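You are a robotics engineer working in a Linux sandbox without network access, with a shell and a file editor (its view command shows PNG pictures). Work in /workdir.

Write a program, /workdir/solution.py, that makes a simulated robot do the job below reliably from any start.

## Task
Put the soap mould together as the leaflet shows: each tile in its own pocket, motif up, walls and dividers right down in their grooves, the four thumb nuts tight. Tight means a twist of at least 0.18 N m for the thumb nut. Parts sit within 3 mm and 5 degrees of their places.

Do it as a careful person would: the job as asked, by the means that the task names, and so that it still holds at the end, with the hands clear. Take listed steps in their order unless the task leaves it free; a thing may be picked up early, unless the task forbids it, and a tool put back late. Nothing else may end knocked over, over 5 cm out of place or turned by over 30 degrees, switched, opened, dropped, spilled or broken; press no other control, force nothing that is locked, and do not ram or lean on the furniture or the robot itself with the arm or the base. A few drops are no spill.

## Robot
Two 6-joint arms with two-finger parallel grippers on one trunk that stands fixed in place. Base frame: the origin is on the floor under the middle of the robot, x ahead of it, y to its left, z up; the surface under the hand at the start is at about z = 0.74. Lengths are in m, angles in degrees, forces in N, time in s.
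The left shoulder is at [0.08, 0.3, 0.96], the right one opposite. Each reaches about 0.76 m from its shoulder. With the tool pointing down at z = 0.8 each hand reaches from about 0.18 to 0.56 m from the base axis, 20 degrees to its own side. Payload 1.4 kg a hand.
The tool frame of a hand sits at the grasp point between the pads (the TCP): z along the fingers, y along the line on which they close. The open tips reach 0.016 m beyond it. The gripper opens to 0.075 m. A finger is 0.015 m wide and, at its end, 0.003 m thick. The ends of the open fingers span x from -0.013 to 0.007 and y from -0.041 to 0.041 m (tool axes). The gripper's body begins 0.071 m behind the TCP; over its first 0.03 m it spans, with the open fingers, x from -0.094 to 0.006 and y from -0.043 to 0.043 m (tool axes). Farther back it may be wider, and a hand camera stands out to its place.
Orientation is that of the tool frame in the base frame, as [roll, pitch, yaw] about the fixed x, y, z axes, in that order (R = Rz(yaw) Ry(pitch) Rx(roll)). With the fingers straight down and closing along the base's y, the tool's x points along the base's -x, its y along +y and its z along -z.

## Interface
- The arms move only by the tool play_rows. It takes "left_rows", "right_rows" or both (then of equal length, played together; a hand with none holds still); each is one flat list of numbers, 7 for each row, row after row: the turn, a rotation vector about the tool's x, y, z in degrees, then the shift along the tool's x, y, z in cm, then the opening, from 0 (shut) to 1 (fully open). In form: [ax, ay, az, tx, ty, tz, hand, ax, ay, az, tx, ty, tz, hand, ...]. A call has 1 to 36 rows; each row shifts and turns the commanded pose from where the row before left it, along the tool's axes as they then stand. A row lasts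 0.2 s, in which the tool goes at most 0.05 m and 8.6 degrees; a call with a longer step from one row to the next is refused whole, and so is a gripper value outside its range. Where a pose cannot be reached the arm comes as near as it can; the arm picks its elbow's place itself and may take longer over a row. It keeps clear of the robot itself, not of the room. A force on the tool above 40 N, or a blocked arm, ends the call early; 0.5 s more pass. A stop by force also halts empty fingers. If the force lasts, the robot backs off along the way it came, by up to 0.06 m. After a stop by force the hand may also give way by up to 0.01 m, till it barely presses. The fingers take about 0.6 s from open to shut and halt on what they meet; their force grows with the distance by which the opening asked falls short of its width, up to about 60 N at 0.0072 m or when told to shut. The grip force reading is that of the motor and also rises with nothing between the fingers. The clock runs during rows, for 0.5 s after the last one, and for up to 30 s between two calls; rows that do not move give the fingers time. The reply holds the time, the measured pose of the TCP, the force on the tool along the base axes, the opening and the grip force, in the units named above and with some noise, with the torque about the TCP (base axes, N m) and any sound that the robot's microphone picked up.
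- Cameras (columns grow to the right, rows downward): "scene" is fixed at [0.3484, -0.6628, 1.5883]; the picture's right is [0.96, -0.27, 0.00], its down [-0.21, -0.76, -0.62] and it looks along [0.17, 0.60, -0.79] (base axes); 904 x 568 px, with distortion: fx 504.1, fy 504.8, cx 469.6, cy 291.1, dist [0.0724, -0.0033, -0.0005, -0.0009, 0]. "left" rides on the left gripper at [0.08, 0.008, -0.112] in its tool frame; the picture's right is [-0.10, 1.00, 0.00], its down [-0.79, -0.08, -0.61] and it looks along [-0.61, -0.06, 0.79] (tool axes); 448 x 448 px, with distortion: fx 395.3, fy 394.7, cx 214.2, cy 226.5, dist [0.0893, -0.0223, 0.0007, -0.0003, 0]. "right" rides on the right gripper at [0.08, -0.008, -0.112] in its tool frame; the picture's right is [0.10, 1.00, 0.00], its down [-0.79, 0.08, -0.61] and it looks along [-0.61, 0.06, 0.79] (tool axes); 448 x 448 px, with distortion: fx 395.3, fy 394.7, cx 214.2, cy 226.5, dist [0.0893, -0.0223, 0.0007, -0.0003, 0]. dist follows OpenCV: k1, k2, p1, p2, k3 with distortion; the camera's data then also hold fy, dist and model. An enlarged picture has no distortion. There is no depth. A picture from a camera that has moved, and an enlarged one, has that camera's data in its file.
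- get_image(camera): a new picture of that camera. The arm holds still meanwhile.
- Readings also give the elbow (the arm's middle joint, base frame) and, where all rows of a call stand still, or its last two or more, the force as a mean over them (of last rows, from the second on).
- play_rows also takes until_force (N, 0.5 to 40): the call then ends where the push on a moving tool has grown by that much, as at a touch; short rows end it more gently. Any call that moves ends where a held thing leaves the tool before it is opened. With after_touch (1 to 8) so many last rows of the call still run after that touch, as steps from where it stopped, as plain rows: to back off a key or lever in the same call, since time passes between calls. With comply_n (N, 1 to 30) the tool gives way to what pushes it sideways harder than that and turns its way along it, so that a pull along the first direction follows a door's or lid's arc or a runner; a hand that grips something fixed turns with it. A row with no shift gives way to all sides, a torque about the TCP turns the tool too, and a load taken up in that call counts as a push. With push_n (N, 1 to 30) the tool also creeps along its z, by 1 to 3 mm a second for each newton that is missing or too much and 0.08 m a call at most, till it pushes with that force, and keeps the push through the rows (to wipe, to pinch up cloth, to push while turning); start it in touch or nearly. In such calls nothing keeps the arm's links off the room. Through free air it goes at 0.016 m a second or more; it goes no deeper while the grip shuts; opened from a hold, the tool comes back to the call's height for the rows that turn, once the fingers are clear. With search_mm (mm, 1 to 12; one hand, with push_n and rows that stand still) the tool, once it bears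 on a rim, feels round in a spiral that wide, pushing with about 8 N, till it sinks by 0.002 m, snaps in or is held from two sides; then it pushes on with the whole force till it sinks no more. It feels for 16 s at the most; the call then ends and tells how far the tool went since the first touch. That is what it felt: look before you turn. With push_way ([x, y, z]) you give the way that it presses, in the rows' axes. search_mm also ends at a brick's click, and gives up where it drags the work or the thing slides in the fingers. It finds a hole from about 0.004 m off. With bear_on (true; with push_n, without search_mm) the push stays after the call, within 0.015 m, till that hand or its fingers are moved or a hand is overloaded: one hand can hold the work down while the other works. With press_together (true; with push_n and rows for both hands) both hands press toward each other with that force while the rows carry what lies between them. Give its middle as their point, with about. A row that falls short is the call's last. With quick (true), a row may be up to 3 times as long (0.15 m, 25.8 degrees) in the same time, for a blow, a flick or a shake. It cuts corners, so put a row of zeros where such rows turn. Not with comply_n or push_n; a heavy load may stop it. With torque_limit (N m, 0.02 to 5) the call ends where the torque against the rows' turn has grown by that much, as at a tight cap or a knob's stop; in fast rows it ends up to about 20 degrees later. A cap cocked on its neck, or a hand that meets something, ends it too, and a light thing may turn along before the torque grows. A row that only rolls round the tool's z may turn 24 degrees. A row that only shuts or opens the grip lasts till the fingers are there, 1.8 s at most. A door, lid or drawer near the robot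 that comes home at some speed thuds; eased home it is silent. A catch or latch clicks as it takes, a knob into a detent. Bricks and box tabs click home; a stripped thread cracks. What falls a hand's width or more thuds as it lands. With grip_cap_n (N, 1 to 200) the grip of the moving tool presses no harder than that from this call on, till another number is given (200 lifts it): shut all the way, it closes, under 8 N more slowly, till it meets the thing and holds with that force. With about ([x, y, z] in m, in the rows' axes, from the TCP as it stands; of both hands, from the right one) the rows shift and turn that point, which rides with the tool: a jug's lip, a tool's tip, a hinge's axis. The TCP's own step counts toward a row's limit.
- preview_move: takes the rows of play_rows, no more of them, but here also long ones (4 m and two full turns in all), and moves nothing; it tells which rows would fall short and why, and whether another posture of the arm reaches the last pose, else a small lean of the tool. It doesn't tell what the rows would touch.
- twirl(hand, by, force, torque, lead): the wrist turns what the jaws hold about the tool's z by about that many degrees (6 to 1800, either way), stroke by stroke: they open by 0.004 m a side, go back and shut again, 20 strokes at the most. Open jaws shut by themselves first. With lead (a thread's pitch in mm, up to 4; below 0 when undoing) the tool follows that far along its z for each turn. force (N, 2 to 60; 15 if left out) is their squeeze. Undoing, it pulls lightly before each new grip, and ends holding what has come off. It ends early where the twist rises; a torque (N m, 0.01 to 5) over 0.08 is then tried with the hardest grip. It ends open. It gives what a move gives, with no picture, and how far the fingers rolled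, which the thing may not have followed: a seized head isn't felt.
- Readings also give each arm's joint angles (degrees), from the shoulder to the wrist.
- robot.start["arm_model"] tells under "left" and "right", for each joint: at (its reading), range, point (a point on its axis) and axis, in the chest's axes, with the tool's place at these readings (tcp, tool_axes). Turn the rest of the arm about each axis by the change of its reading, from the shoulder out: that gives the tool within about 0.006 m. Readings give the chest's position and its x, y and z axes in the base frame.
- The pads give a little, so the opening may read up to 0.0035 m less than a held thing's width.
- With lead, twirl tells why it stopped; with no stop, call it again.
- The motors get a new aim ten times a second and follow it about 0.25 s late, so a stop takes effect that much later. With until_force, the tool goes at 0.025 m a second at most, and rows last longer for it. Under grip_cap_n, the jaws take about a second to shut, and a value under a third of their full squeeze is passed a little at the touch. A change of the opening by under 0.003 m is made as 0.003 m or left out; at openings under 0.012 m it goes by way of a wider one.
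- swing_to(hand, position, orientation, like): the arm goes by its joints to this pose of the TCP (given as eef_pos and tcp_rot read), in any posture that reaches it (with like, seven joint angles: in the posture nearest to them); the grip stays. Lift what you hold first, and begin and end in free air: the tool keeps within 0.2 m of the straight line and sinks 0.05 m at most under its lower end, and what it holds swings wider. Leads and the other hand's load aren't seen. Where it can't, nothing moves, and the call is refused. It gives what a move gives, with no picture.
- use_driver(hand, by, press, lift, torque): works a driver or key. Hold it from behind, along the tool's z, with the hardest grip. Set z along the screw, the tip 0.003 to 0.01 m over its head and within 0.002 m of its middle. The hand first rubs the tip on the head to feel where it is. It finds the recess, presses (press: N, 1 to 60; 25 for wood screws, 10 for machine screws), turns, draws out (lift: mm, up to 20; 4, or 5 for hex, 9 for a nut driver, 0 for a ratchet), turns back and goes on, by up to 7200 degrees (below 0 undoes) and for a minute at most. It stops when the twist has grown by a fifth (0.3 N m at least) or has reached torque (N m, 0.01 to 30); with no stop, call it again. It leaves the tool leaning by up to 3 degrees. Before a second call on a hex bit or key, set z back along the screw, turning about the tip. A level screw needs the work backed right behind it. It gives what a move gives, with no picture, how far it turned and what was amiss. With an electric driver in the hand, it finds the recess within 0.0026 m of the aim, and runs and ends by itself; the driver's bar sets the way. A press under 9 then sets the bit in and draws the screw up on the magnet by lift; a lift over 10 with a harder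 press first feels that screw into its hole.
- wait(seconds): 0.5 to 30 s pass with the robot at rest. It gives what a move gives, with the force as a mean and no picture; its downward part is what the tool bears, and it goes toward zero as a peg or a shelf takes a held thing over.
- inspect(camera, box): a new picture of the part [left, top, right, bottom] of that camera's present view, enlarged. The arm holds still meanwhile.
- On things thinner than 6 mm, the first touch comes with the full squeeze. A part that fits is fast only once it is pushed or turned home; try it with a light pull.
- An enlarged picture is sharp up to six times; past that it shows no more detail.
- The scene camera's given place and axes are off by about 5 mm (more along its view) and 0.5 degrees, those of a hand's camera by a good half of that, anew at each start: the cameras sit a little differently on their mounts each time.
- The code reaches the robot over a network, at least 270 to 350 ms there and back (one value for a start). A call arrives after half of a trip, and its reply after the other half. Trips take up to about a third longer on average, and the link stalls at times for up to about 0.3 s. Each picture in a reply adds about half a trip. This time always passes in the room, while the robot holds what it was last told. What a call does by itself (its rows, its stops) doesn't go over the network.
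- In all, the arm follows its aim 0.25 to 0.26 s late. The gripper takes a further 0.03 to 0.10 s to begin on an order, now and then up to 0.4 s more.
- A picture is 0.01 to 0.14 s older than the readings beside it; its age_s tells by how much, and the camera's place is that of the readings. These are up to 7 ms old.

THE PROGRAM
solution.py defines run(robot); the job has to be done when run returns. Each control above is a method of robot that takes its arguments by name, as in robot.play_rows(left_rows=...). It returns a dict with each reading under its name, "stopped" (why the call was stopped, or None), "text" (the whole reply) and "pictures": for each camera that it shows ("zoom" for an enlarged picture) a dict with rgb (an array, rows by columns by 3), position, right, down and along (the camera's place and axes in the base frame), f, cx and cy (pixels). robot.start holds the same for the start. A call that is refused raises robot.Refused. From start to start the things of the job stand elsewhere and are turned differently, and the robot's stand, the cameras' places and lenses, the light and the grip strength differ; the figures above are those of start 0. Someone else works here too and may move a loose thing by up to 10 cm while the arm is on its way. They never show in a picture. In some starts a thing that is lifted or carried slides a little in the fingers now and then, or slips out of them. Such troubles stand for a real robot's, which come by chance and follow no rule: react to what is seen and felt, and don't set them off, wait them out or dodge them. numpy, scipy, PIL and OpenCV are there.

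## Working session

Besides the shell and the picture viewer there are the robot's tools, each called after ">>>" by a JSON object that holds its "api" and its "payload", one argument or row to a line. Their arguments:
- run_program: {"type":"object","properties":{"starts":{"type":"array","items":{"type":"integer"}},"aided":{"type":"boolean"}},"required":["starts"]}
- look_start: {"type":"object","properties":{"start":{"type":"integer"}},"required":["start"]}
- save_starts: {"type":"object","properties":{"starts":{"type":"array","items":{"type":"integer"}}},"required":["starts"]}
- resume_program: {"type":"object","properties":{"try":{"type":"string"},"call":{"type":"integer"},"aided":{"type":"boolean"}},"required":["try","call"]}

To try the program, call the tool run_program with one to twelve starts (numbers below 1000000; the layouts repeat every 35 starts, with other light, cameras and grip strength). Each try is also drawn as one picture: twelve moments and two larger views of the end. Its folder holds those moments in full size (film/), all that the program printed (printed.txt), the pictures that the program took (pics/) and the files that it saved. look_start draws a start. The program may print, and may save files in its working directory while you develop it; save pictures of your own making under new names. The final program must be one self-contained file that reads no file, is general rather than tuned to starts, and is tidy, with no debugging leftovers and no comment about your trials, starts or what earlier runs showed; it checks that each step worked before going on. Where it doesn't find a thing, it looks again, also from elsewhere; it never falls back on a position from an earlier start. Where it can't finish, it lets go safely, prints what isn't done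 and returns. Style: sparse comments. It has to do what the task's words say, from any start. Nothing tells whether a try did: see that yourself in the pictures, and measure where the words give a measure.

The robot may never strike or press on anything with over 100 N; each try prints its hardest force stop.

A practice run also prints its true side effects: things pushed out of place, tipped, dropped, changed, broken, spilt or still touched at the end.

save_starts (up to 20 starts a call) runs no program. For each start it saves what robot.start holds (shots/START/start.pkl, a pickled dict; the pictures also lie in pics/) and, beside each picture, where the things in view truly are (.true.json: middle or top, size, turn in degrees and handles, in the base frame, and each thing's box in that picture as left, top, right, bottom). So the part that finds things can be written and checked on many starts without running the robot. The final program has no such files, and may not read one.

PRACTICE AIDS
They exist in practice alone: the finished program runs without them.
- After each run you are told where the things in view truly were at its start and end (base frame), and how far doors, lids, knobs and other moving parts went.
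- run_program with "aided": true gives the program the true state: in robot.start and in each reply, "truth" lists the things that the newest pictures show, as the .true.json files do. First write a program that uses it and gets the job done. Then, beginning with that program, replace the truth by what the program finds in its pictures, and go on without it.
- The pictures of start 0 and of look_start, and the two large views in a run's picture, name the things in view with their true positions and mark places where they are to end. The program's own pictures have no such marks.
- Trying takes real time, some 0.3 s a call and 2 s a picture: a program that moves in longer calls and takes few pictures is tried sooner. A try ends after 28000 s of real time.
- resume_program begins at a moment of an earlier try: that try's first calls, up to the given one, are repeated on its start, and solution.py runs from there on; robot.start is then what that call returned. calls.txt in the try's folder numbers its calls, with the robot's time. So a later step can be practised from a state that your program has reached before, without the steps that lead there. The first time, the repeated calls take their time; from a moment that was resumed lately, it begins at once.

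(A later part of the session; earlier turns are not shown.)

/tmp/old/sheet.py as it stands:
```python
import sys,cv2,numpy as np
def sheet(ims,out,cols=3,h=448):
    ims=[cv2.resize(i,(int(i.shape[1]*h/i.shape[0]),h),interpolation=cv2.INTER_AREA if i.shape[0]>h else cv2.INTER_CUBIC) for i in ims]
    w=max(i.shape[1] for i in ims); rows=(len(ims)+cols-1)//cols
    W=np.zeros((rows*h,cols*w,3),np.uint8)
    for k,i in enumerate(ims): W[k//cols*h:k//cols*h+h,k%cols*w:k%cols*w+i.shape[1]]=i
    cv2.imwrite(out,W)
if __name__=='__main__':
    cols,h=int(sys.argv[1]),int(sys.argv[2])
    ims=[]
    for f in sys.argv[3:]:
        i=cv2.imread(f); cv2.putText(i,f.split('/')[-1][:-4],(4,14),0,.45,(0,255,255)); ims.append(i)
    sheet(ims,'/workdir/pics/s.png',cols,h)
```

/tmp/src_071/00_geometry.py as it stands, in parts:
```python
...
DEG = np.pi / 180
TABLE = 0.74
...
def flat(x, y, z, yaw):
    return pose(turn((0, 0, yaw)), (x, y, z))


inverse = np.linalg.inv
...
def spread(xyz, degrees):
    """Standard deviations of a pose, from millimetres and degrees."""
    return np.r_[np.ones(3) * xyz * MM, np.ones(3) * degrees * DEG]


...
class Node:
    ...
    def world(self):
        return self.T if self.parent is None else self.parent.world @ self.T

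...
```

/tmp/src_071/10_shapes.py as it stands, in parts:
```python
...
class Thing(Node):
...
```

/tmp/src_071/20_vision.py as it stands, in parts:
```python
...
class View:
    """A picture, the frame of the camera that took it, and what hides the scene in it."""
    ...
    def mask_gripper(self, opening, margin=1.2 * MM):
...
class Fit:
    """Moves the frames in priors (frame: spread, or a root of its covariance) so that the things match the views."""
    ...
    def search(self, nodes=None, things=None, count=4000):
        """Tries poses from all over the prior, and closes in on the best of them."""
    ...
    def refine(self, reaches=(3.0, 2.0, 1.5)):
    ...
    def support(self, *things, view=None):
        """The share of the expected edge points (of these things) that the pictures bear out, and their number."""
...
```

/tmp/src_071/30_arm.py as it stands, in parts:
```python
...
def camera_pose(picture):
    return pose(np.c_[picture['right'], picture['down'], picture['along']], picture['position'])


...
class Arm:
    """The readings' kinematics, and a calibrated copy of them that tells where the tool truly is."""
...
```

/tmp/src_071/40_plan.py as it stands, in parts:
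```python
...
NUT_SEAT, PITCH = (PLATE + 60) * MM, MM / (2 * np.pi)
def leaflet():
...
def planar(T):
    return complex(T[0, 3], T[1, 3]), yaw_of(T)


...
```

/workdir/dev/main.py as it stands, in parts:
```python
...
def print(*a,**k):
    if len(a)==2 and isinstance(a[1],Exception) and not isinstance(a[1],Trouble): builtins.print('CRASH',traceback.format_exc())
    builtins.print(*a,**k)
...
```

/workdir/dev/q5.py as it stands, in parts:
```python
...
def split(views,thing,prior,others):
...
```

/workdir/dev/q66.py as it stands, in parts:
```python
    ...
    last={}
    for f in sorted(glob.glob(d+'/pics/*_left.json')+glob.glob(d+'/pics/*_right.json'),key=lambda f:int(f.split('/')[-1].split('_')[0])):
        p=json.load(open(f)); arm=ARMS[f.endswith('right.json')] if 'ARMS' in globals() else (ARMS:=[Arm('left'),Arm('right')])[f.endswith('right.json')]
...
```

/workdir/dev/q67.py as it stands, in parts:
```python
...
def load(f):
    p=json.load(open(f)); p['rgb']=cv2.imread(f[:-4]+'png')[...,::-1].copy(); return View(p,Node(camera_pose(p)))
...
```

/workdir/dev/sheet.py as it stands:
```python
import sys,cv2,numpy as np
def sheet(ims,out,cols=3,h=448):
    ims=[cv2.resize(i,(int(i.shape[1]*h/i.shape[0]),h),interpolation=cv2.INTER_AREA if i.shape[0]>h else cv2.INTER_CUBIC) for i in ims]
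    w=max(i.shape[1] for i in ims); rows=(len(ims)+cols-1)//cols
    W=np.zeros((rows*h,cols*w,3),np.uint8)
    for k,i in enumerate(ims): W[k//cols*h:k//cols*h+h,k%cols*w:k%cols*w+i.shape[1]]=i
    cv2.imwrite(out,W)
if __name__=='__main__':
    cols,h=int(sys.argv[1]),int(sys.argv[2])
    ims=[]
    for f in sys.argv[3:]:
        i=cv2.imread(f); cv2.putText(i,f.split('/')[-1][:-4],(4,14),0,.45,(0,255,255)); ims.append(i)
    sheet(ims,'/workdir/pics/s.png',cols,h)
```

>>> {"api": "run_program", "payload": {
  "starts": [270,271,272,273,274,275,276,277,278,279]
}}

```text
start 270: the program ran to its end; ended at 2011 s after 1032 calls; force stops 0; side effects: none; picture: runs/071_start270/film.png
truly, at the start (base frame, m): mould base middle [0.533, -0.073, 0.786], turned -96.0 degrees; pink motif tile middle [0.472, -0.372, 0.747], turned 82.0 degrees; yellow motif tile middle [0.382, -0.471, 0.747], turned -92.0 degrees; teal motif tile middle [0.525, -0.283, 0.747], turned 83.0 degrees; purple motif tile middle [0.437, -0.259, 0.747], turned -90.0 degrees; orange motif tile middle [0.505, -0.544, 0.747], turned -13.0 degrees; blue motif tile middle [0.373, -0.364, 0.747], turned 92.0 degrees; long wall middle [0.368, 0.226, 0.765], turned 95.0 degrees; end wall middle [0.49, 0.229, 0.765], turned 98.0 degrees; cross divider middle [0.681, 0.194, 0.771], turned -109.0 degrees; clamp bar middle [0.768, -0.128, 0.745], turned 101.0 degrees; long wall middle [0.436, 0.264, 0.765], turned 93.0 degrees; end wall middle [0.567, 0.199, 0.765], turned -103.0 degrees; cross divider middle [0.718, 0.181, 0.771], turned -109.0 degrees; clamp bar middle [0.711, -0.325, 0.745], turned 179.0 degrees; long divider middle [0.643, 0.207, 0.771], turned -109.0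 degrees
truly, at the end (base frame, m): mould base middle [0.411, -0.046, 0.786], turned -102.0 degrees; pink motif tile middle [0.46, 0.003, 0.762], turned 78.0 degrees; yellow motif tile middle [0.449, -0.053, 0.762], turned -102.0 degrees; teal motif tile middle [0.437, -0.11, 0.762], turned 78.0 degrees; purple motif tile middle [0.385, 0.018, 0.762], turned -102.0 degrees; orange motif tile middle [0.374, -0.038, 0.762], turned 78.0 degrees; blue motif tile middle [0.362, -0.094, 0.762], turned 78.0 degrees; long wall middle [0.493, -0.062, 0.785], turned 78.0 degrees; end wall middle [0.43, 0.041, 0.785], turned 168.0 degrees; cross divider middle [0.418, -0.018, 0.785], turned 168.0 degrees; clamp bar middle [0.391, -0.147, 0.815], turned -12.0 degrees; long wall middle [0.33, -0.029, 0.785], turned -102.0 degrees; end wall middle [0.394, -0.133, 0.785], turned -12.0 degrees; cross divider middle [0.406, -0.074, 0.785], turned 168.0 degrees; clamp bar middle [0.433, 0.056, 0.815], turned 168.0 degrees; long divider middle [0.412, -0.046, 0.785], turned 78.0 degrees
Trouble: the left arm cannot reach there
Trouble: the nut is not where it was
The mould is put together.

start 271: the program ran to its end; ended at 2247 s after 1096 calls; force stops 0; side effects: none; picture: runs/071_start271/film.png
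truly, at the start (base frame, m): mould base middle [0.602, 0.016, 0.786], turned -134.0 degrees; pink motif tile middle [0.495, -0.279, 0.747], turned -94.0 degrees; yellow motif tile middle [0.446, -0.445, 0.747], turned -120.0 degrees; teal motif tile middle [0.593, -0.227, 0.747], turned -96.0 degrees; purple motif tile middle [0.399, -0.251, 0.747], turned 58.0 degrees; orange motif tile middle [0.511, -0.352, 0.747], turned -97.0 degrees; blue motif tile middle [0.372, -0.341, 0.747], turned -90.0 degrees; long wall middle [0.386, 0.327, 0.765], turned -84.0 degrees; end wall middle [0.505, 0.372, 0.765], turned 89.0 degrees; cross divider middle [0.647, 0.293, 0.771], turned -87.0 degrees; clamp bar middle [0.603, -0.377, 0.745], turned 88.0 degrees; long wall middle [0.443, 0.336, 0.765], turned 86.0 degrees; end wall middle [0.535, 0.331, 0.765], turned -91.0 degrees; cross divider middle [0.687, 0.295, 0.771], turned -87.0 degrees; clamp bar middle [0.758, -0.334, 0.745], turned -40.0 degrees; long divider middle [0.607, 0.291, 0.771], turned -87.0 degrees
truly, at the end (base frame, m): mould base middle [0.452, 0.018, 0.786], turned -90.0 degrees; pink motif tile middle [0.491, 0.075, 0.762], turned -90.0 degrees; yellow motif tile middle [0.491, 0.018, 0.762], turned -90.0 degrees; teal motif tile middle [0.49, -0.04, 0.762], turned -90.0 degrees; purple motif tile middle [0.414, 0.075, 0.762], turned 90.0 degrees; orange motif tile middle [0.414, 0.019, 0.762], turned -90.0 degrees; blue motif tile middle [0.413, -0.039, 0.762], turned -91.0 degrees; long wall middle [0.536, 0.017, 0.785], turned 90.0 degrees; end wall middle [0.452, -0.071, 0.785], turned 0.0 degrees; cross divider middle [0.453, 0.046, 0.785], turned 180.0 degrees; clamp bar middle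 [0.452, -0.085, 0.815], turned -1.0 degrees; long wall middle [0.368, 0.019, 0.785], turned -90.0 degrees; end wall middle [0.453, 0.107, 0.785], turned 180.0 degrees; cross divider middle [0.452, -0.011, 0.785], turned 180.0 degrees; clamp bar middle [0.452, 0.123, 0.815], turned 0.0 degrees; long divider middle [0.452, 0.018, 0.785], turned 89.0 degrees
Trouble: the nut is not where it was
Trouble: the rack is not where it was
The mould is put together.

start 272: the program ran to its end; ended at 2015 s after 1046 calls; force stops 0; side effects: none; picture: runs/071_start272/film.png
truly, at the start (base frame, m): mould base middle [0.601, 0.011, 0.786], turned -96.0 degrees; pink motif tile middle [0.515, -0.342, 0.747], turned -61.0 degrees; yellow motif tile middle [0.332, -0.488, 0.747], turned 3.0 degrees; teal motif tile middle [0.469, -0.229, 0.747], turned 49.0 degrees; purple motif tile middle [0.364, -0.209, 0.747], turned -87.0 degrees; orange motif tile middle [0.5, -0.476, 0.747], turned -18.0 degrees; blue motif tile middle [0.394, -0.366, 0.747], turned 112.0 degrees; long wall middle [0.339, 0.289, 0.765], turned -98.0 degrees; end wall middle [0.437, 0.227, 0.765], turned 93.0 degrees; cross divider middle [0.605, 0.309, 0.771], turned -54.0 degrees; clamp bar middle [0.649, -0.212, 0.745], turned 152.0 degrees; long wall middle [0.39, 0.27, 0.765], turned 90.0 degrees; end wall middle [0.48, 0.278, 0.765], turned -94.0 degrees; cross divider middle [0.638, 0.332, 0.771], turned -54.0 degrees; clamp bar middle [0.669, -0.381, 0.745], turned -26.0 degrees; long divider middle [0.573, 0.286, 0.771], turned -54.0 degrees
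truly, at the end (base frame, m): mould base middle [0.457, -0.005, 0.786], turned -85.0 degrees; long wall middle [0.541, 0.002, 0.785], turned 95.0 degrees; end wall middle [0.45, 0.083, 0.785], turned -175.0 degrees; cross divider middle [0.461, -0.033, 0.785], turned 5.0 degrees; clamp bar middle [0.446, 0.099, 0.815], turned -175.0 degrees; long wall middle [0.374, -0.013, 0.785], turned -85.0 degrees; end wall middle [0.466, -0.095, 0.785], turned 5.0 degrees; cross divider middle [0.456, 0.023, 0.785], turned 5.0 degrees; clamp bar middle [0.468, -0.109, 0.815], turned 5.0 degrees; long divider middle [0.458, -0.006, 0.785], turned -85.0 degrees; thumb nut middle [0.531, 0.106, 0.827], turned 51.0 degrees; thumb nut middle [0.55, -0.101, 0.827], turned 30.0 degrees; thumb nut middle [0.364, 0.09, 0.827], turned 64.0 degrees; thumb nut middle [0.384, -0.117, 0.827], turned -64.0 degrees; divider block middle [0.606, 0.31, 0.75], turned -55.0 degrees
Trouble: the nut is not where it was
Trouble: the purple slipped out of the fingers
Trouble: the nut slipped out of the fingers
The mould is put together.

start 273: the program ran to its end; ended at 1825 s after 932 calls; force stops 0; side effects: none; picture: runs/071_start273/film.png
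truly, at the start (base frame, m): mould base middle [0.503, 0.043, 0.786], turned 80.0 degrees; pink motif tile middle [0.509, -0.281, 0.747], turned -133.0 degrees; yellow motif tile middle [0.27, -0.366, 0.747], turned -20.0 degrees; teal motif tile middle [0.407, -0.208, 0.747], turned 124.0 degrees; purple motif tile middle [0.326, -0.076, 0.747], turned 97.0 degrees; orange motif tile middle [0.39, -0.3, 0.747], turned 105.0 degrees; blue motif tile middle [0.287, -0.228, 0.747], turned 95.0 degrees; long wall middle [0.272, 0.359, 0.765], turned -82.0 degrees; end wall middle [0.387, 0.391, 0.765], turned 91.0 degrees; cross divider middle [0.548, 0.376, 0.771], turned -73.0 degrees; clamp bar middle [0.494, -0.39, 0.745], turned -176.0 degrees; long wall middle [0.35, 0.34, 0.765], turned 91.0 degrees; end wall middle [0.427, 0.39, 0.765], turned -98.0 degrees; cross divider middle [0.586, 0.388, 0.771], turned -73.0 degrees; clamp bar middle [0.675, -0.265, 0.745], turned 95.0 degrees; long divider middle [0.51, 0.364, 0.771], turned -73.0 degrees
truly, at the end (base frame, m): mould base middle [0.444, 0.01, 0.786], turned 100.0 degrees; pink motif tile middle [0.416, -0.053, 0.762], turned -80.0 degrees; yellow motif tile middle [0.407, 0.003, 0.762], turned 100.0 degrees; teal motif tile middle [0.396, 0.06, 0.762], turned 100.0 degrees; purple motif tile middle [0.492, -0.04, 0.762], turned 100.0 degrees; orange motif tile middle [0.483, 0.016, 0.762], turned 100.0 degrees; blue motif tile middle [0.472, 0.072, 0.762], turned 100.0 degrees; long wall middle [0.362, -0.005, 0.785], turned -80.0 degrees; end wall middle [0.46, -0.079, 0.785], turned 10.0 degrees; cross divider middle [0.45, -0.019, 0.785], turned 10.0 degrees; clamp bar middle [0.463, -0.092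, 0.815], turned -170.0 degrees; long wall middle [0.527, 0.024, 0.785], turned 100.0 degrees; end wall middle [0.43, 0.097, 0.785], turned -170.0 degrees; cross divider middle [0.44, 0.037, 0.785], turned -170.0 degrees; clamp bar middle [0.428, 0.112, 0.815], turned -170.0 degrees; long divider middle [0.445, 0.009, 0.785], turned -80.0 degrees
Trouble: the cross divider is not where it was
The mould is put together.

start 274: the program ran to its end; ended at 2259 s after 1130 calls; force stops 0; side effects: none; picture: runs/071_start274/film.png
truly, at the start (base frame, m): mould base middle [0.505, -0.061, 0.786], turned -90.0 degrees; pink motif tile middle [0.509, -0.421, 0.747], turned 169.0 degrees; yellow motif tile middle [0.365, -0.466, 0.747], turned -90.0 degrees; teal motif tile middle [0.56, -0.299, 0.747], turned -171.0 degrees; purple motif tile middle [0.375, -0.268, 0.747], turned -98.0 degrees; orange motif tile middle [0.513, -0.534, 0.747], turned 36.0 degrees; blue motif tile middle [0.385, -0.38, 0.747], turned 140.0 degrees; long wall middle [0.322, 0.253, 0.765], turned -93.0 degrees; end wall middle [0.533, 0.273, 0.765], turned 95.0 degrees; cross divider middle [0.684, 0.155, 0.771], turned -84.0 degrees; clamp bar middle [0.711, -0.416, 0.745], turned -3.0 degrees; long wall middle [0.38, 0.243, 0.765], turned 89.0 degrees; end wall middle [0.44, 0.221, 0.765], turned -109.0 degrees; cross divider middle [0.724, 0.16, 0.771], turned -84.0 degrees; clamp bar middle [0.692, -0.076, 0.745], turned 101.0 degrees; long divider middle [0.645, 0.151, 0.771], turned -84.0 degrees
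truly, at the end (base frame, m): mould base middle [0.449, -0.028, 0.786], turned -85.0 degrees; pink motif tile middle [0.483, 0.031, 0.762], turned 95.0 degrees; yellow motif tile middle [0.488, -0.025, 0.762], turned -85.0 degrees; teal motif tile middle [0.493, -0.082, 0.762], turned -85.0 degrees; purple motif tile middle [0.406, 0.025, 0.762], turned -85.0 degrees; orange motif tile middle [0.411, -0.031, 0.762], turned 95.0 degrees; blue motif tile middle [0.416, -0.088, 0.762], turned 95.0 degrees; long wall middle [0.365, -0.034, 0.785], turned -85.0 degrees; end wall middle [0.457, -0.117, 0.785], turned 5.0 degrees; cross divider middle [0.452, -0.057, 0.785], turned -175.0 degrees; clamp bar middle [0.441, 0.077, 0.815], turned 5.0 degrees; long wall middle [0.533, -0.021, 0.785], turned 95.0 degrees; end wall middle [0.441, 0.061, 0.785], turned -176.0 degrees; cross divider middle [0.446, 0.0, 0.785], turned -176.0 degrees; clamp bar middle [0.457, -0.131, 0.815], turned 4.0 degrees; long divider middle [0.449, -0.028, 0.785], turned 95.0 degrees
Trouble: the rack is not where it was
Trouble: the rack is not where it was
Trouble: the right arm cannot reach there
Trouble: the bar is not where it was
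The mould is put together.

start 275: the program ran to its end; ended at 1870 s after 908 calls; force stops 0; side effects: none; picture: runs/071_start275/film.png
truly, at the start (base frame, m): mould base middle [0.411, 0.027, 0.786], turned -92.0 degrees; pink motif tile middle [0.36, -0.271, 0.747], turned -110.0 degrees; yellow motif tile middle [0.237, -0.458, 0.747], turned -27.0 degrees; teal motif tile middle [0.397, -0.157, 0.747], turned -77.0 degrees; purple motif tile middle [0.244, -0.191, 0.747], turned -107.0 degrees; orange motif tile middle [0.354, -0.382, 0.747], turned 36.0 degrees; blue motif tile middle [0.254, -0.298, 0.747], turned 174.0 degrees; long wall middle [0.223, 0.301, 0.765], turned 80.0 degrees; end wall middle [0.345, 0.367, 0.765], turned 84.0 degrees; cross divider middle [0.555, 0.344, 0.771], turned -57.0 degrees; clamp bar middle [0.55, -0.319, 0.745], turned 72.0 degrees; long wall middle [0.294, 0.324, 0.765], turned 87.0 degrees; end wall middle [0.409, 0.284, 0.765], turned -70.0 degrees; cross divider middle [0.588, 0.366, 0.771], turned -57.0 degrees; clamp bar middle [0.598, -0.026, 0.745], turned 92.0 degrees; long divider middle [0.521, 0.322, 0.771], turned -57.0 degrees
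truly, at the end (base frame, m): mould base middle [0.411, 0.028, 0.786], turned -92.0 degrees; pink motif tile middle [0.451, 0.083, 0.762], turned -92.0 degrees; teal motif tile middle [0.448, -0.031, 0.762], turned -92.0 degrees; purple motif tile middle [0.374, 0.086, 0.762], turned -92.0 degrees; orange motif tile middle [0.373, 0.028, 0.762], turned 88.0 degrees; blue motif tile middle [0.37, -0.028, 0.762], turned 88.0 degrees; long wall middle [0.327, 0.03, 0.785], turned -92.0 degrees; cross divider middle [0.411, -0.001, 0.785], turned -2.0 degrees; clamp bar middle [0.407, -0.077, 0.815], turned -2.0 degrees; long wall middle [0.495, 0.025, 0.785], turned 88.0 degrees; end wall middle [0.415, 0.116, 0.785], turned 178.0 degrees; cross divider middle [0.413, 0.056, 0.785], turned -2.0 degrees; clamp bar middle [0.414, 0.131, 0.815], turned -2.0 degrees; long divider middle [0.411, 0.027, 0.785], turned -92.0 degrees; thumb nut middle [0.498, 0.129, 0.827], turned 142.0 degrees; thumb nut middle [0.331, 0.134, 0.827], turned -54.0 degrees
Trouble: the left arm cannot reach there
The mould is put together.

start 276: the program ran to its end; ended at 2259 s after 1240 calls; force stops 1, the hardest at 41 N; side effects: none; picture: runs/071_start276/film.png
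truly, at the start (base frame, m): mould base middle [0.552, -0.076, 0.786], turned -1.0 degrees; pink motif tile middle [0.447, -0.392, 0.747], turned -88.0 degrees; yellow motif tile middle [0.407, -0.554, 0.747], turned -60.0 degrees; teal motif tile middle [0.486, -0.294, 0.747], turned -75.0 degrees; purple motif tile middle [0.355, -0.272, 0.747], turned 59.0 degrees; orange motif tile middle [0.474, -0.462, 0.747], turned -86.0 degrees; blue motif tile middle [0.349, -0.414, 0.747], turned 122.0 degrees; long wall middle [0.339, 0.215, 0.765], turned -88.0 degrees; end wall middle [0.441, 0.174, 0.765], turned 80.0 degrees; cross divider middle [0.625, 0.131, 0.771], turned -91.0 degrees; clamp bar middle [0.598, -0.421, 0.745], turned -90.0 degrees; long wall middle [0.387, 0.168, 0.765], turned 90.0 degrees; end wall middle [0.502, 0.172, 0.765], turned -84.0 degrees; cross divider middle [0.665, 0.13, 0.771], turned -91.0 degrees; clamp bar middle [0.783, -0.386, 0.745], turned 90.0 degrees; long divider middle [0.585, 0.132, 0.771], turned -91.0 degrees
truly, at the end (base frame, m): mould base middle [0.43, -0.039, 0.786], turned 0.0 degrees; pink motif tile middle [0.373, 0.0, 0.762], turned 0.0 degrees; teal motif tile middle [0.487, 0.0, 0.762], turned 0.0 degrees; purple motif tile middle [0.373, -0.078, 0.762], turned 180.0 degrees; orange motif tile middle [0.43, -0.078, 0.762], turned 0.0 degrees; blue motif tile middle [0.487, -0.077, 0.762], turned 180.0 degrees; long wall middle [0.429, -0.122, 0.785], turned 0.0 degrees; end wall middle [0.519, -0.038, 0.785], turned 90.0 degrees; cross divider middle [0.401, -0.039, 0.785], turned -90.0 degrees; clamp bar middle [0.325, -0.039, 0.815], turned -90.0 degrees; long wall middle [0.429, 0.044, 0.785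], turned 180.0 degrees; end wall middle [0.34, -0.038, 0.785], turned -90.0 degrees; cross divider middle [0.458, -0.039, 0.785], turned -90.0 degrees; clamp bar middle [0.533, -0.038, 0.815], turned -90.0 degrees; long divider middle [0.429, -0.039, 0.785], turned 0.0 degrees; thumb nut middle [0.534, 0.045, 0.827], turned -7.0 degrees
Trouble: the arms are in each other's way
Trouble: the bar is not where it was
Trouble: the bar is not where it was
The mould is put together.

start 277: the program ran to its end; ended at 2185 s after 1104 calls; force stops 0; side effects: none; picture: runs/071_start277/film.png
truly, at the start (base frame, m): mould base middle [0.619, 0.026, 0.786], turned 84.0 degrees; pink motif tile middle [0.462, -0.267, 0.747], turned -86.0 degrees; yellow motif tile middle [0.344, -0.41, 0.747], turned -172.0 degrees; teal motif tile middle [0.432, -0.069, 0.747], turned 105.0 degrees; purple motif tile middle [0.354, -0.173, 0.747], turned 128.0 degrees; orange motif tile middle [0.428, -0.351, 0.747], turned -90.0 degrees; blue motif tile middle [0.342, -0.279, 0.747], turned -82.0 degrees; long wall middle [0.351, 0.453, 0.765], turned -92.0 degrees; end wall middle [0.446, 0.311, 0.765], turned 94.0 degrees; cross divider middle [0.574, 0.304, 0.771], turned -104.0 degrees; clamp bar middle [0.618, -0.282, 0.745], turned -92.0 degrees; long wall middle [0.396, 0.319, 0.765], turned 87.0 degrees; end wall middle [0.485, 0.32, 0.765], turned -90.0 degrees; cross divider middle [0.613, 0.294, 0.771], turned -104.0 degrees; clamp bar middle [0.717, -0.288, 0.745], turned 100.0 degrees; long divider middle [0.535, 0.313, 0.771], turned -104.0 degrees
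truly, at the end (base frame, m): mould base middle [0.445, 0.022, 0.786], turned 96.0 degrees; pink motif tile middle [0.413, -0.039, 0.762], turned -85.0 degrees; yellow motif tile middle [0.407, 0.018, 0.762], turned -85.0 degrees; teal motif tile middle [0.401, 0.075, 0.762], turned 96.0 degrees; purple motif tile middle [0.49, -0.032, 0.762], turned 96.0 degrees; orange motif tile middle [0.484, 0.025, 0.762], turned -84.0 degrees; blue motif tile middle [0.478, 0.083, 0.762], turned -84.0 degrees; long wall middle [0.363, 0.013, 0.785], turned -85.0 degrees; end wall middle [0.437, 0.11, 0.785], turned -174.0 degrees; cross divider middle [0.449, -0.007, 0.785], turned -174.0 degrees; clamp bar middle [0.457, -0.082, 0.815], turned -174.0 degrees; long wall middle [0.529, 0.03, 0.785], turned 96.0 degrees; end wall middle [0.454, -0.067, 0.785], turned 6.0 degrees; cross divider middle [0.443, 0.049, 0.785], turned -174.0 degrees; clamp bar middle [0.435, 0.125, 0.815], turned -174.0 degrees; long divider middle [0.446, 0.02, 0.785], turned 96.0 degrees
Trouble: the bar is not where it was
Trouble: the bar is not where it was
Trouble: the nut slipped out of the fingers
The mould is put together.

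start 278: the program ran to its end; ended at 2045 s after 1007 calls; force stops 0; side effects: none; picture: runs/071_start278/film.png
truly, at the start (base frame, m): mould base middle [0.475, 0.037, 0.786], turned -98.0 degrees; pink motif tile middle [0.427, -0.31, 0.747], turned -152.0 degrees; yellow motif tile middle [0.283, -0.361, 0.747], turned -42.0 degrees; teal motif tile middle [0.398, -0.187, 0.747], turned -67.0 degrees; purple motif tile middle [0.305, -0.169, 0.747], turned -1.0 degrees; orange motif tile middle [0.479, -0.439, 0.747], turned 92.0 degrees; blue motif tile middle [0.308, -0.261, 0.747], turned 6.0 degrees; long wall middle [0.277, 0.321, 0.765], turned -93.0 degrees; end wall middle [0.399, 0.333, 0.765], turned 88.0 degrees; cross divider middle [0.578, 0.297, 0.771], turned -100.0 degrees; clamp bar middle [0.545, -0.235, 0.745], turned 77.0 degrees; long wall middle [0.348, 0.342, 0.765], turned 85.0 degrees; end wall middle [0.462, 0.356, 0.765], turned -71.0 degrees; cross divider middle [0.618, 0.29, 0.771], turned -100.0 degrees; clamp bar middle [0.644, -0.17, 0.745], turned 94.0 degrees; long divider middle [0.539, 0.304, 0.771], turned -100.0 degrees
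truly, at the end (base frame, m): mould base middle [0.441, 0.017, 0.786], turned -87.0 degrees; pink motif tile middle [0.476, 0.075, 0.762], turned -88.0 degrees; yellow motif tile middle [0.479, 0.019, 0.762], turned -87.0 degrees; teal motif tile middle [0.481, -0.039, 0.762], turned -87.0 degrees; purple motif tile middle [0.4, 0.072, 0.762], turned -87.0 degrees; orange motif tile middle [0.403, 0.016, 0.762], turned 93.0 degrees; blue motif tile middle [0.405, -0.042, 0.762], turned 93.0 degrees; long wall middle [0.525, 0.02, 0.785], turned 93.0 degrees; end wall middle [0.445, -0.073, 0.785], turned 2.0 degrees; cross divider middle [0.44, 0.045, 0.785], turned -178.0 degrees; clamp bar middle [0.446, -0.087, 0.815], turned 3.0 degrees; long wall middle [0.357, 0.013, 0.785], turned -88.0 degrees; cross divider middle [0.443, -0.012, 0.785], turned -178.0 degrees; clamp bar middle [0.437, 0.121, 0.815], turned -178.0 degrees; long divider middle [0.441, 0.017, 0.785], turned -88.0 degrees; thumb nut middle [0.52, 0.124, 0.827], turned -146.0 degrees
Trouble: the blue slipped out of the fingers
Trouble: the rack is not where it was
Trouble: the nut slipped out of the fingers
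The mould is put together.

start 279: the program ran to its end; ended at 2121 s after 1103 calls; force stops 0; side effects: none; picture: runs/071_start279/film.png
truly, at the start (base frame, m): mould base middle [0.497, 0.056, 0.786], turned -6.0 degrees; pink motif tile middle [0.402, -0.261, 0.747], turned -80.0 degrees; yellow motif tile middle [0.308, -0.478, 0.747], turned 47.0 degrees; teal motif tile middle [0.499, -0.105, 0.747], turned -79.0 degrees; purple motif tile middle [0.291, -0.171, 0.747], turned -160.0 degrees; orange motif tile middle [0.343, -0.381, 0.747], turned -60.0 degrees; blue motif tile middle [0.306, -0.277, 0.747], turned -27.0 degrees; long wall middle [0.274, 0.357, 0.765], turned -87.0 degrees; end wall middle [0.359, 0.277, 0.765], turned 85.0 degrees; cross divider middle [0.557, 0.285, 0.771], turned -121.0 degrees; clamp bar middle [0.502, -0.317, 0.745], turned -96.0 degrees; long wall middle [0.315, 0.362, 0.765], turned 90.0 degrees; end wall middle [0.419, 0.305, 0.765], turned -88.0 degrees; cross divider middle [0.591, 0.264, 0.771], turned -121.0 degrees; clamp bar middle [0.652, -0.314, 0.745], turned -165.0 degrees; long divider middle [0.523, 0.306, 0.771], turned -121.0 degrees
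truly, at the end (base frame, m): mould base middle [0.424, 0.066, 0.786], turned -11.0 degrees; pink motif tile middle [0.376, 0.115, 0.762], turned -11.0 degrees; yellow motif tile middle [0.431, 0.104, 0.762], turned 169.0 degrees; teal motif tile middle [0.488, 0.092, 0.762], turned -11.0 degrees; purple motif tile middle [0.361, 0.039, 0.762], turned -11.0 degrees; orange motif tile middle [0.416, 0.028, 0.762], turned -11.0 degrees; blue motif tile middle [0.473, 0.016, 0.762], turned -12.0 degrees; long wall middle [0.408, -0.016, 0.785], turned -11.0 degrees; end wall middle [0.512, 0.049, 0.785], turned 79.0 degrees; cross divider middle [0.396, 0.072, 0.785], turned 79.0 degrees; clamp bar middle [0.525, 0.045, 0.815], turned -101.0 degrees; long wall middle [0.441, 0.148, 0.785], turned 169.0 degrees; end wall middle [0.337, 0.084, 0.785], turned -101.0 degrees; cross divider middle [0.452, 0.06, 0.785], turned 79.0 degrees; clamp bar middle [0.323, 0.087, 0.815], turned -102.0 degrees; long divider middle [0.425, 0.066, 0.785], turned 169.0 degrees
Trouble: the end wall is not where it should be
Trouble: the end wall is not where it should be
Trouble: the end wall is not where it should be
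Trouble: the end wall is not where it should be
Trouble: the end wall is not where it should be
The mould is put together.
```

```bash
cd /workdir
cat > /tmp/v071.py <<'E'
import numpy as np
# order: pink yellow teal purple orange blue | long walls | end walls | cross | long div | bars
D={
270:((.411,-.046,-102),[(.46,.003),(.449,-.053),(.437,-.11),(.385,.018),(.374,-.038),(.362,-.094)],[(.493,-.062),(.33,-.029)],[(.43,.041),(.394,-.133)],[(.418,-.018),(.406,-.074)],[(.412,-.046)],[(.391,-.147),(.433,.056)]),
271:((.452,.018,-90),[(.491,.075),(.491,.018),(.49,-.04),(.414,.075),(.414,.019),(.413,-.039)],[(.536,.017),(.368,.019)],[(.452,-.071),(.453,.107)],[(.453,.046),(.452,-.011)],[(.452,.018)],[(.452,-.085),(.452,.123)]),
272:((.457,-.005,-85),[None]*6,[(.541,.002),(.374,-.013)],[(.45,.083),(.466,-.095)],[(.461,-.033),(.456,.023)],[(.458,-.006)],[(.446,.099),(.468,-.109)]),
273:((.444,.01,100),[(.416,-.053),(.407,.003),(.396,.06),(.492,-.04),(.483,.016),(.472,.072)],[(.362,-.005),(.527,.024)],[(.46,-.079),(.43,.097)],[(.45,-.019),(.44,.037)],[(.445,.009)],[(.463,-.092),(.428,.112)]),
274:((.449,-.028,-85),[(.483,.031),(.488,-.025),(.493,-.082),(.406,.025),(.411,-.031),(.416,-.088)],[(.365,-.034),(.533,-.021)],[(.457,-.117),(.441,.061)],[(.452,-.057),(.446,0)],[(.449,-.028)],[(.441,.077),(.457,-.131)]),
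275:((.411,.028,-92),[(.451,.083),None,(.448,-.031),(.374,.086),(.373,.028),(.37,-.028)],[(.327,.03),(.495,.025)],[(.415,.116)],[(.411,-.001),(.413,.056)],[(.411,.027)],[(.407,-.077),(.414,.131)]),
276:((.43,-.039,0),[(.373,0),None,(.487,0),(.373,-.078),(.43,-.078),(.487,-.077)],[(.429,-.122),(.429,.044)],[(.519,-.038),(.34,-.038)],[(.401,-.039),(.458,-.039)],[(.429,-.039)],[(.325,-.039),(.533,-.038)]),
277:((.445,.022,96),[(.413,-.039),(.407,.018),(.401,.075),(.49,-.032),(.484,.025),(.478,.083)],[(.363,.013),(.529,.03)],[(.437,.11),(.454,-.067)],[(.449,-.007),(.443,.049)],[(.446,.02)],[(.457,-.082),(.435,.125)]),
278:((.441,.017,-87),[(.476,.075),(.479,.019),(.481,-.039),(.4,.072),(.403,.016),(.405,-.042)],[(.525,.02),(.357,.013)],[(.445,-.073)],[(.44,.045),(.443,-.012)],[(.441,.017)],[(.446,-.087),(.437,.121)]),
279:((.424,.066,-11),[(.376,.115),(.431,.104),(.488,.092),(.361,.039),(.416,.028),(.473,.016)],[(.408,-.016),(.441,.148)],[(.512,.049),(.337,.084)],[(.396,.072),(.452,.06)],[(.425,.066)],[(.525,.045),(.323,.087)])}
T=[-57+38.5j,38.5j,57+38.5j,-57-38.5j,-38.5j,57-38.5j]; R=[83.5j,89,28.5,0,104]
for k,((x,y,a),tiles,*rest) in D.items():
    f=lambda v:(complex(*v)-complex(x,y))*np.exp(-1j*np.radians(a))*1e3
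    e=[abs(f(v)-t) for v,t in zip(tiles,T) if v]; r=[min(abs(f(v)-t),abs(f(v)+t)) for g,t in zip(rest,R) for v in g]
    print(k,'tiles',len(e),'worst %.1f'%max(e+[0]),'others',len(r),'worst %.1f'%max(r))
E
python /tmp/v071.py
cd dev; sed -e "s/^B=.*/B={270:(.411,-.046,-102),271:(.452,.018,-90),272:(.457,-.005,-85),273:(.444,.01,100),274:(.449,-.028,-85),275:(.411,.028,-92),276:(.43,-.039,0),277:(.445,.022,96),278:(.441,.017,-87),279:(.424,.066,-11)}/" -e "s/068/071/g" q66.py > q71.py; timeout 500 python q71.py; cd ..; ls runs/071_start272/film; for k in 270 271 272 273 274 275 276 277 278 279; do echo $k twirls $(grep -c twirl runs/071_start$k/calls.txt) torque_limit $(grep -c torque_limit runs/071_start$k/calls.txt); done; grep -n -A62 "def tighten" src/*.py | cut -d- -f3- | cut -c1-170; tail -30 runs/071_start270/calls.txt | cut -c1-220
```

```text
270 tiles 6 worst 1.4 others 9 worst 1.8
271 tiles 6 worst 1.1 others 9 worst 1.1
272 tiles 0 worst 0.0 others 9 worst 2.0
273 tiles 6 worst 1.3 others 9 worst 2.1
274 tiles 6 worst 1.3 others 9 worst 1.8
275 tiles 5 worst 1.4 others 8 worst 1.3
276 tiles 5 worst 0.5 others 9 worst 1.4
277 tiles 6 worst 1.5 others 9 worst 2.2
278 tiles 6 worst 1.8 others 8 worst 1.5
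279 tiles 6 worst 1.4 others 9 worst 1.6
270 +0.5(0.79) -0.6(0.65) -1.2(0.65) +4.1(0.53)
271 +0.1(0.72) +0.2(0.67) -1.4(0.79) -2.4(0.63)
272 -0.1(0.70) +1.1(0.64) -1.6(0.68) -0.5(0.65)
273 +0.1(0.67) +1.5(0.76) +0.5(0.75) +0.7(0.80)
274 +0.1(0.72) +0.4(0.67) -1.6(0.66) -1.1(0.70)
275 +1.4(0.70) +0.7(0.68) +0.8(0.77) +0.3(0.61)
276 +1.1(0.70) +1.8(0.75) -1.8(0.59) +0.3(0.63)
277 +1.1(0.68) +1.4(0.81) +0.7(0.68) +1.2(0.83)
278 +1.0(0.78) +0.0(0.68) -1.4(0.68) -0.8(0.61)
279 +0.4(0.70) +1.7(0.83) +3.5(0.68) +0.2(0.70)
00_0s.png
01_73s.png
02_109s.png
03_205s.png
04_335s.png
05_463s.png
06_709s.png
07_922s.png
08_1140s.png
09_1409s.png
10_1645s.png
11_2015s.png
270 twirls 0 torque_limit 0
271 twirls 0 torque_limit 0
272 twirls 0 torque_limit 0
273 twirls 0 torque_limit 0
274 twirls 0 torque_limit 0
275 twirls 0 torque_limit 0
276 twirls 0 torque_limit 0
277 twirls 0 torque_limit 0
278 twirls 0 torque_limit 0
279 twirls 0 torque_limit 0
src/70_hands.py:221:    def tighten(self, slot):
        """Spins a nut most of the way down with a light grip, then turns it with the full grip till it resists."""
        rig, nut = self.rig, slot.part
        nut.handled += 1
        arm, tilt, first, last, entry = strokes(rig.arms, nut)
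        turning = lambda a, b, step: rig.reachable(arm, [raised(nut_pose(nut, yaw, tilt), (yaw - a) * PITCH if yaw <= a else REGRIP)
                                                         for yaw in np.linspace(a, b, int(abs(a - b) / step) + 2)])
        twist = lambda: rig.reply[arm.name + '_moment'][2]
        self.use(arm)
        self.swing(arm, raised(nut_pose(nut, entry, tilt), HOVER), 0.042)
        self.follow_nut(arm, nut)
        rig.move(arm, raised(nut_pose(nut, entry, tilt), 0.015), nut_pose(nut, entry, tilt), step=0.012)
        start, idle = entry, [0.1]
        for _ in range(int(11 * 2 * np.pi / (first - last)) + 3):
            T = nut_pose(nut, start, tilt)
            if gap(arm.tool.T, T)[0] > 0.025:
                raise Trouble('a finger has caught on the mould')
            rig.settle(arm, raised(T, np.clip(arm.tool.T[2, 3] - T[2, 3], 0, REGRIP)), 0.005, 0, tries=2)
            rig.settle(arm, T, 0.0018, 0, tries=1)
            rig.settle(arm, T, 0.0035, 0, tries=1)
            if gap(arm.tool.T, T)[0] > 0.006:
                raise Trouble('the fingers do not get round the nut')
            arm.asked, yaw = 0, last
            spinning = nut.T[2, 3] + (last - start) * PITCH > NUT_SEAT + 0.0004
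            if spinning:
                stroke = turning(start, last, 13 * DEG)
                stopped = rig.play({arm: stroke[:1] * 2 + stroke}, quick=True, grip_cap_n=12)
                idle.append(twist())
            else:
                rig.grip({arm: 0}, grip_cap_n=200)
                ends = np.linspace(start, last, int((start - last) / (40 * DEG)) + 2)
                for begin, yaw in zip(ends, ends[1:]):
                    stopped = rig.play({arm: turning(begin, yaw, 5 * DEG)[1:]}, onward=True, torque_limit=0.45)
                    slot.tight = 'torque' in (stopped or '') or twist() > max(np.median(idle), 0.1) + 0.26
                    if slot.tight or stopped:
                        break
            if stopped:
                yaw = last + (yaw_of(arm.tool.T @ inverse(nut_pose(nut, last, tilt))) + 0.3) % (2 * np.pi) - 0.3
            elif arm.opening < 0.018:
                slot.part, slot.tight = None, False
                self.lose(nut)
                raise Trouble('the nut is not on its stud')
            nut.T[2, 3] = NUT_SEAT if stopped else max(nut.T[2, 3] + (yaw - start) * PITCH, NUT_SEAT)
            start = entry if slot.tight else first
            if stopped or not spinning:
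                rig.grip({arm: 0.042})
            arm.asked = 0.042
            rig.follow({arm: turning(yaw, start, 22 * DEG)}, onward=True, quick=True)
            if slot.tight:
                return self.rise(arm)
            self.follow_nut(arm, nut)
        raise Trouble('a nut does not get tight')

    def slide(self, arm, thing, touch, move, hook):
        """Moves a thing along the table with the shut fingertips, which either press on it or reach behind it."""
        rig = self.rig
        thing.handled += 1
        T = self.approach(arm, thing, lambda: thing.world @ touch, 0)
        rig.move(arm, raised(T, HOVER), raised(T, 0.002), step=0.012)
        tips = apply(T, TIPS).mean(0)
        pull = apply(move, tips) - tips
        if hook:
            rig.move(arm, shift(*pull + 0.012 * unit(pull)) @ T, step=0.008)
1003 1938.2 s play_rows
1004 1938.5 s get_image
1005 1940.0 s play_rows
1006 1945.3 s play_rows
1007 1948.8 s play_rows
1008 1949.1 s get_image
1009 1950.6 s play_rows
1010 1955.8 s play_rows
1011 1959.3 s play_rows
1012 1959.6 s get_image
1013 1961.0 s play_rows
1014 1966.4 s play_rows
1015 1969.8 s play_rows
1016 1970.1 s get_image
1017 1971.5 s play_rows
1018 1976.8 s play_rows
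1019 1980.2 s play_rows
1020 1980.6 s get_image
1021 1982.0 s play_rows
1022 1983.7 s play_rows
1023 1986.1 s play_rows
1024 1988.6 s play_rows
1025 1991.0 s play_rows
1026 1993.4 s play_rows
1027 1995.8 s play_rows
1028 1999.0 s play_rows
1029 2000.2 s play_rows
1030 2003.7 s play_rows
1031 2004.9 s play_rows
1032 2011.0 s play_rows
```

View /workdir/pics/nuts071b.png

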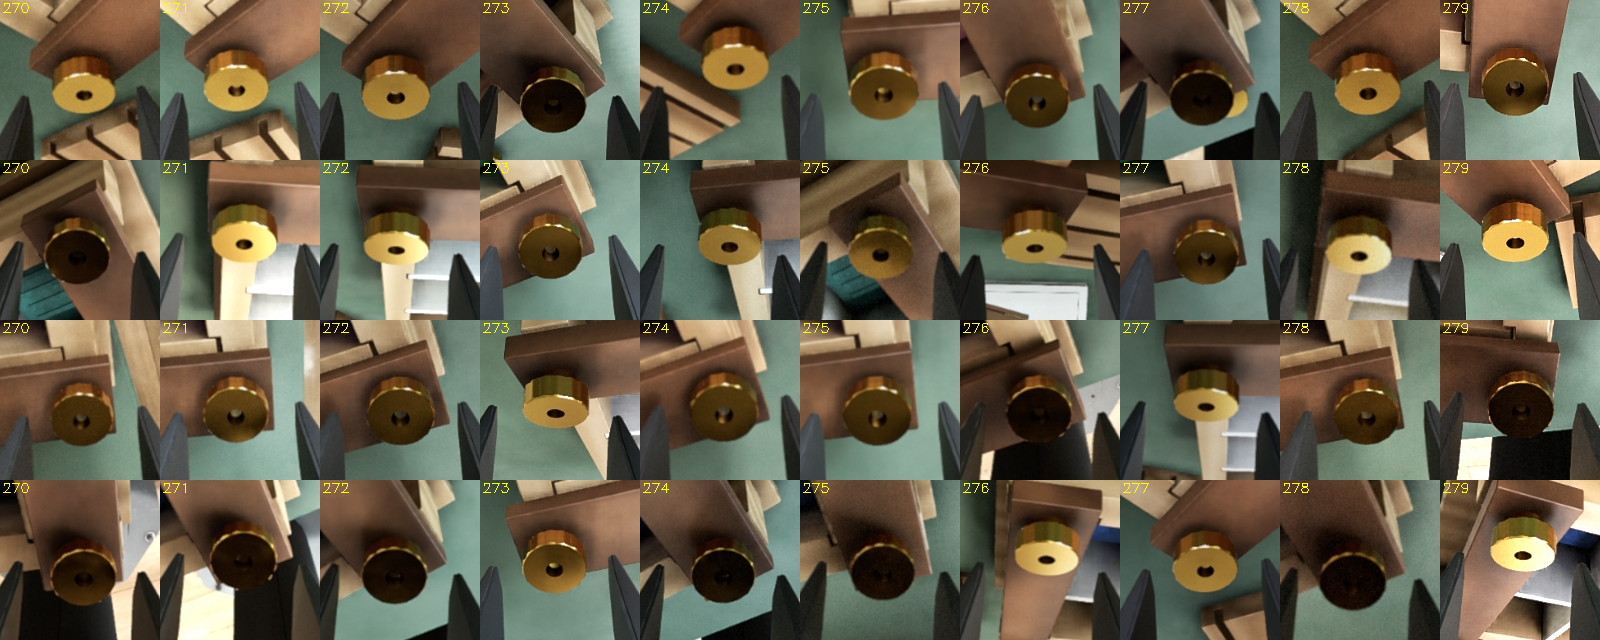

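```bash
cd /workdir/dev; cat > q72.py <<'E'
from core import *
import glob,json
B={270:((.411,-.046,-102),(2,3)),279:((.424,.066,-11),(0,2))}
rows=[]
for k,((x,y,a),which) in B.items():
    d=f'../runs/071_start{k}'; base=Thing('base',flat(x,y,TABLE,a*DEG)); slots=sum(leaflet(),[])
    parts=[Thing(s.kind,s.poses[0].copy(),s.name,parent=base) for s in slots]; nuts=[t for t in parts if t.kind=='nut']; rest=[t for t in parts if t.kind!='nut']
    ARMS=[Arm('left'),Arm('right')]; seen={i:[] for i in range(4)}
    for f in sorted(glob.glob(d+'/pics/*_left.json')+glob.glob(d+'/pics/*_right.json'),key=lambda f:int(f.split('/')[-1].split('_')[0])):
        p=json.load(open(f)); arm=ARMS[f.endswith('right.json')]; T=camera_pose(p)@inverse(arm.camera.T)
        for i,n in enumerate(nuts):
            if abs(planar(T)[0]-planar(n.world)[0])<.035 and T[2,3]<.875: seen[i].append((f,p,arm,T))
    for i in which:
        n=nuts[i]; zs=[]; row=[]
        for f,p,arm,T in seen[i][-13::3][:4]+seen[i][-3:]:
            p['rgb']=cv2.imread(f[:-4]+'png')[...,::-1].copy(); best=(-1,)
            for z0 in (0,.003,.006):
                arm.tool.T=T.copy(); n.T[2,3]=NUT_SEAT+z0; arm.tool.T[:3,3]=n.world[:3,3]+(0,0,.0152)-T[:3,2]*.012
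                view=View(p,arm.camera).mask_gripper(.042)
                fit=Fit([view],[base,n]+rest,{arm.tool:spread(4,2),n:spread((0,0,2),0)},spacing=3)
                s=fit.search(count=20000).search(count=1000).refine().support()[0]
                best=max(best,(s,(n.T[2,3]-NUT_SEAT)*1e3))
            num=f.split('/')[-1].split('_')[0]
            zs.append('%s:%+.1f(%.2f) tcp %.1f |'%(num,best[1],best[0],T[2,3]*1e3)); im=cv2.resize(np.uint8(255*(p['rgb'][120:240,155:275,::-1]/255)**.55),(220,220),interpolation=cv2.INTER_CUBIC); cv2.putText(im,f'{k}.{i} {num}',(2,14),0,.5,(0,255,255),1); row.append(im)
        rows.append(np.hstack(row)); print(k,i,*zs,flush=True)
cv2.imwrite('../pics/nuts071c.png',np.vstack(rows))
E
timeout 500 python q72.py; cd ..; python -c "
import cv2,glob
for f in ['runs/071_start272/film.png']+sorted(glob.glob('runs/071_start272/film/*'))[-1:]: print(f,cv2.imread(f).shape)"
```

```text
270 2 952:+7.4(0.68) tcp 859.9 | 967:+3.8(0.67) tcp 855.4 | 980:+1.5(0.70) tcp 851.9 | 992:+0.6(0.67) tcp 850.5 | 996:-2.4(0.70) tcp 851.4 | 1000:-2.2(0.69) tcp 850.1 | 1011:-1.2(0.64) tcp 851.2 |
270 3 1031:+8.3(0.60) tcp 864.0 | 1041:+4.9(0.70) tcp 873.8 | 1057:+4.9(0.67) tcp 858.4 | 1070:+4.4(0.58) tcp 855.3 | 1074:+2.6(0.65) tcp 854.5 | 1078:+1.3(0.66) tcp 854.2 | 1082:+0.6(0.64) tcp 854.0 |
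279 0 762:+9.6(0.62) tcp 859.5 | 777:+5.5(0.73) tcp 852.6 | 790:+4.2(0.74) tcp 850.8 | 802:+1.9(0.73) tcp 849.1 | 806:+1.5(0.72) tcp 848.6 | 811:+1.2(0.72) tcp 849.3 | 822:+0.2(0.70) tcp 849.4 |
279 2 959:+8.3(0.60) tcp 858.8 | 976:+9.6(0.70) tcp 852.1 | 988:+7.5(0.67) tcp 846.7 | 1000:+6.2(0.66) tcp 845.8 | 1005:+5.8(0.65) tcp 845.6 | 1009:+3.8(0.64) tcp 845.3 | 1020:+3.6(0.68) tcp 845.9 |
runs/071_start272/film.png (1000, 1280, 3)
runs/071_start272/film/11_2015s.png (400, 640, 3)
```

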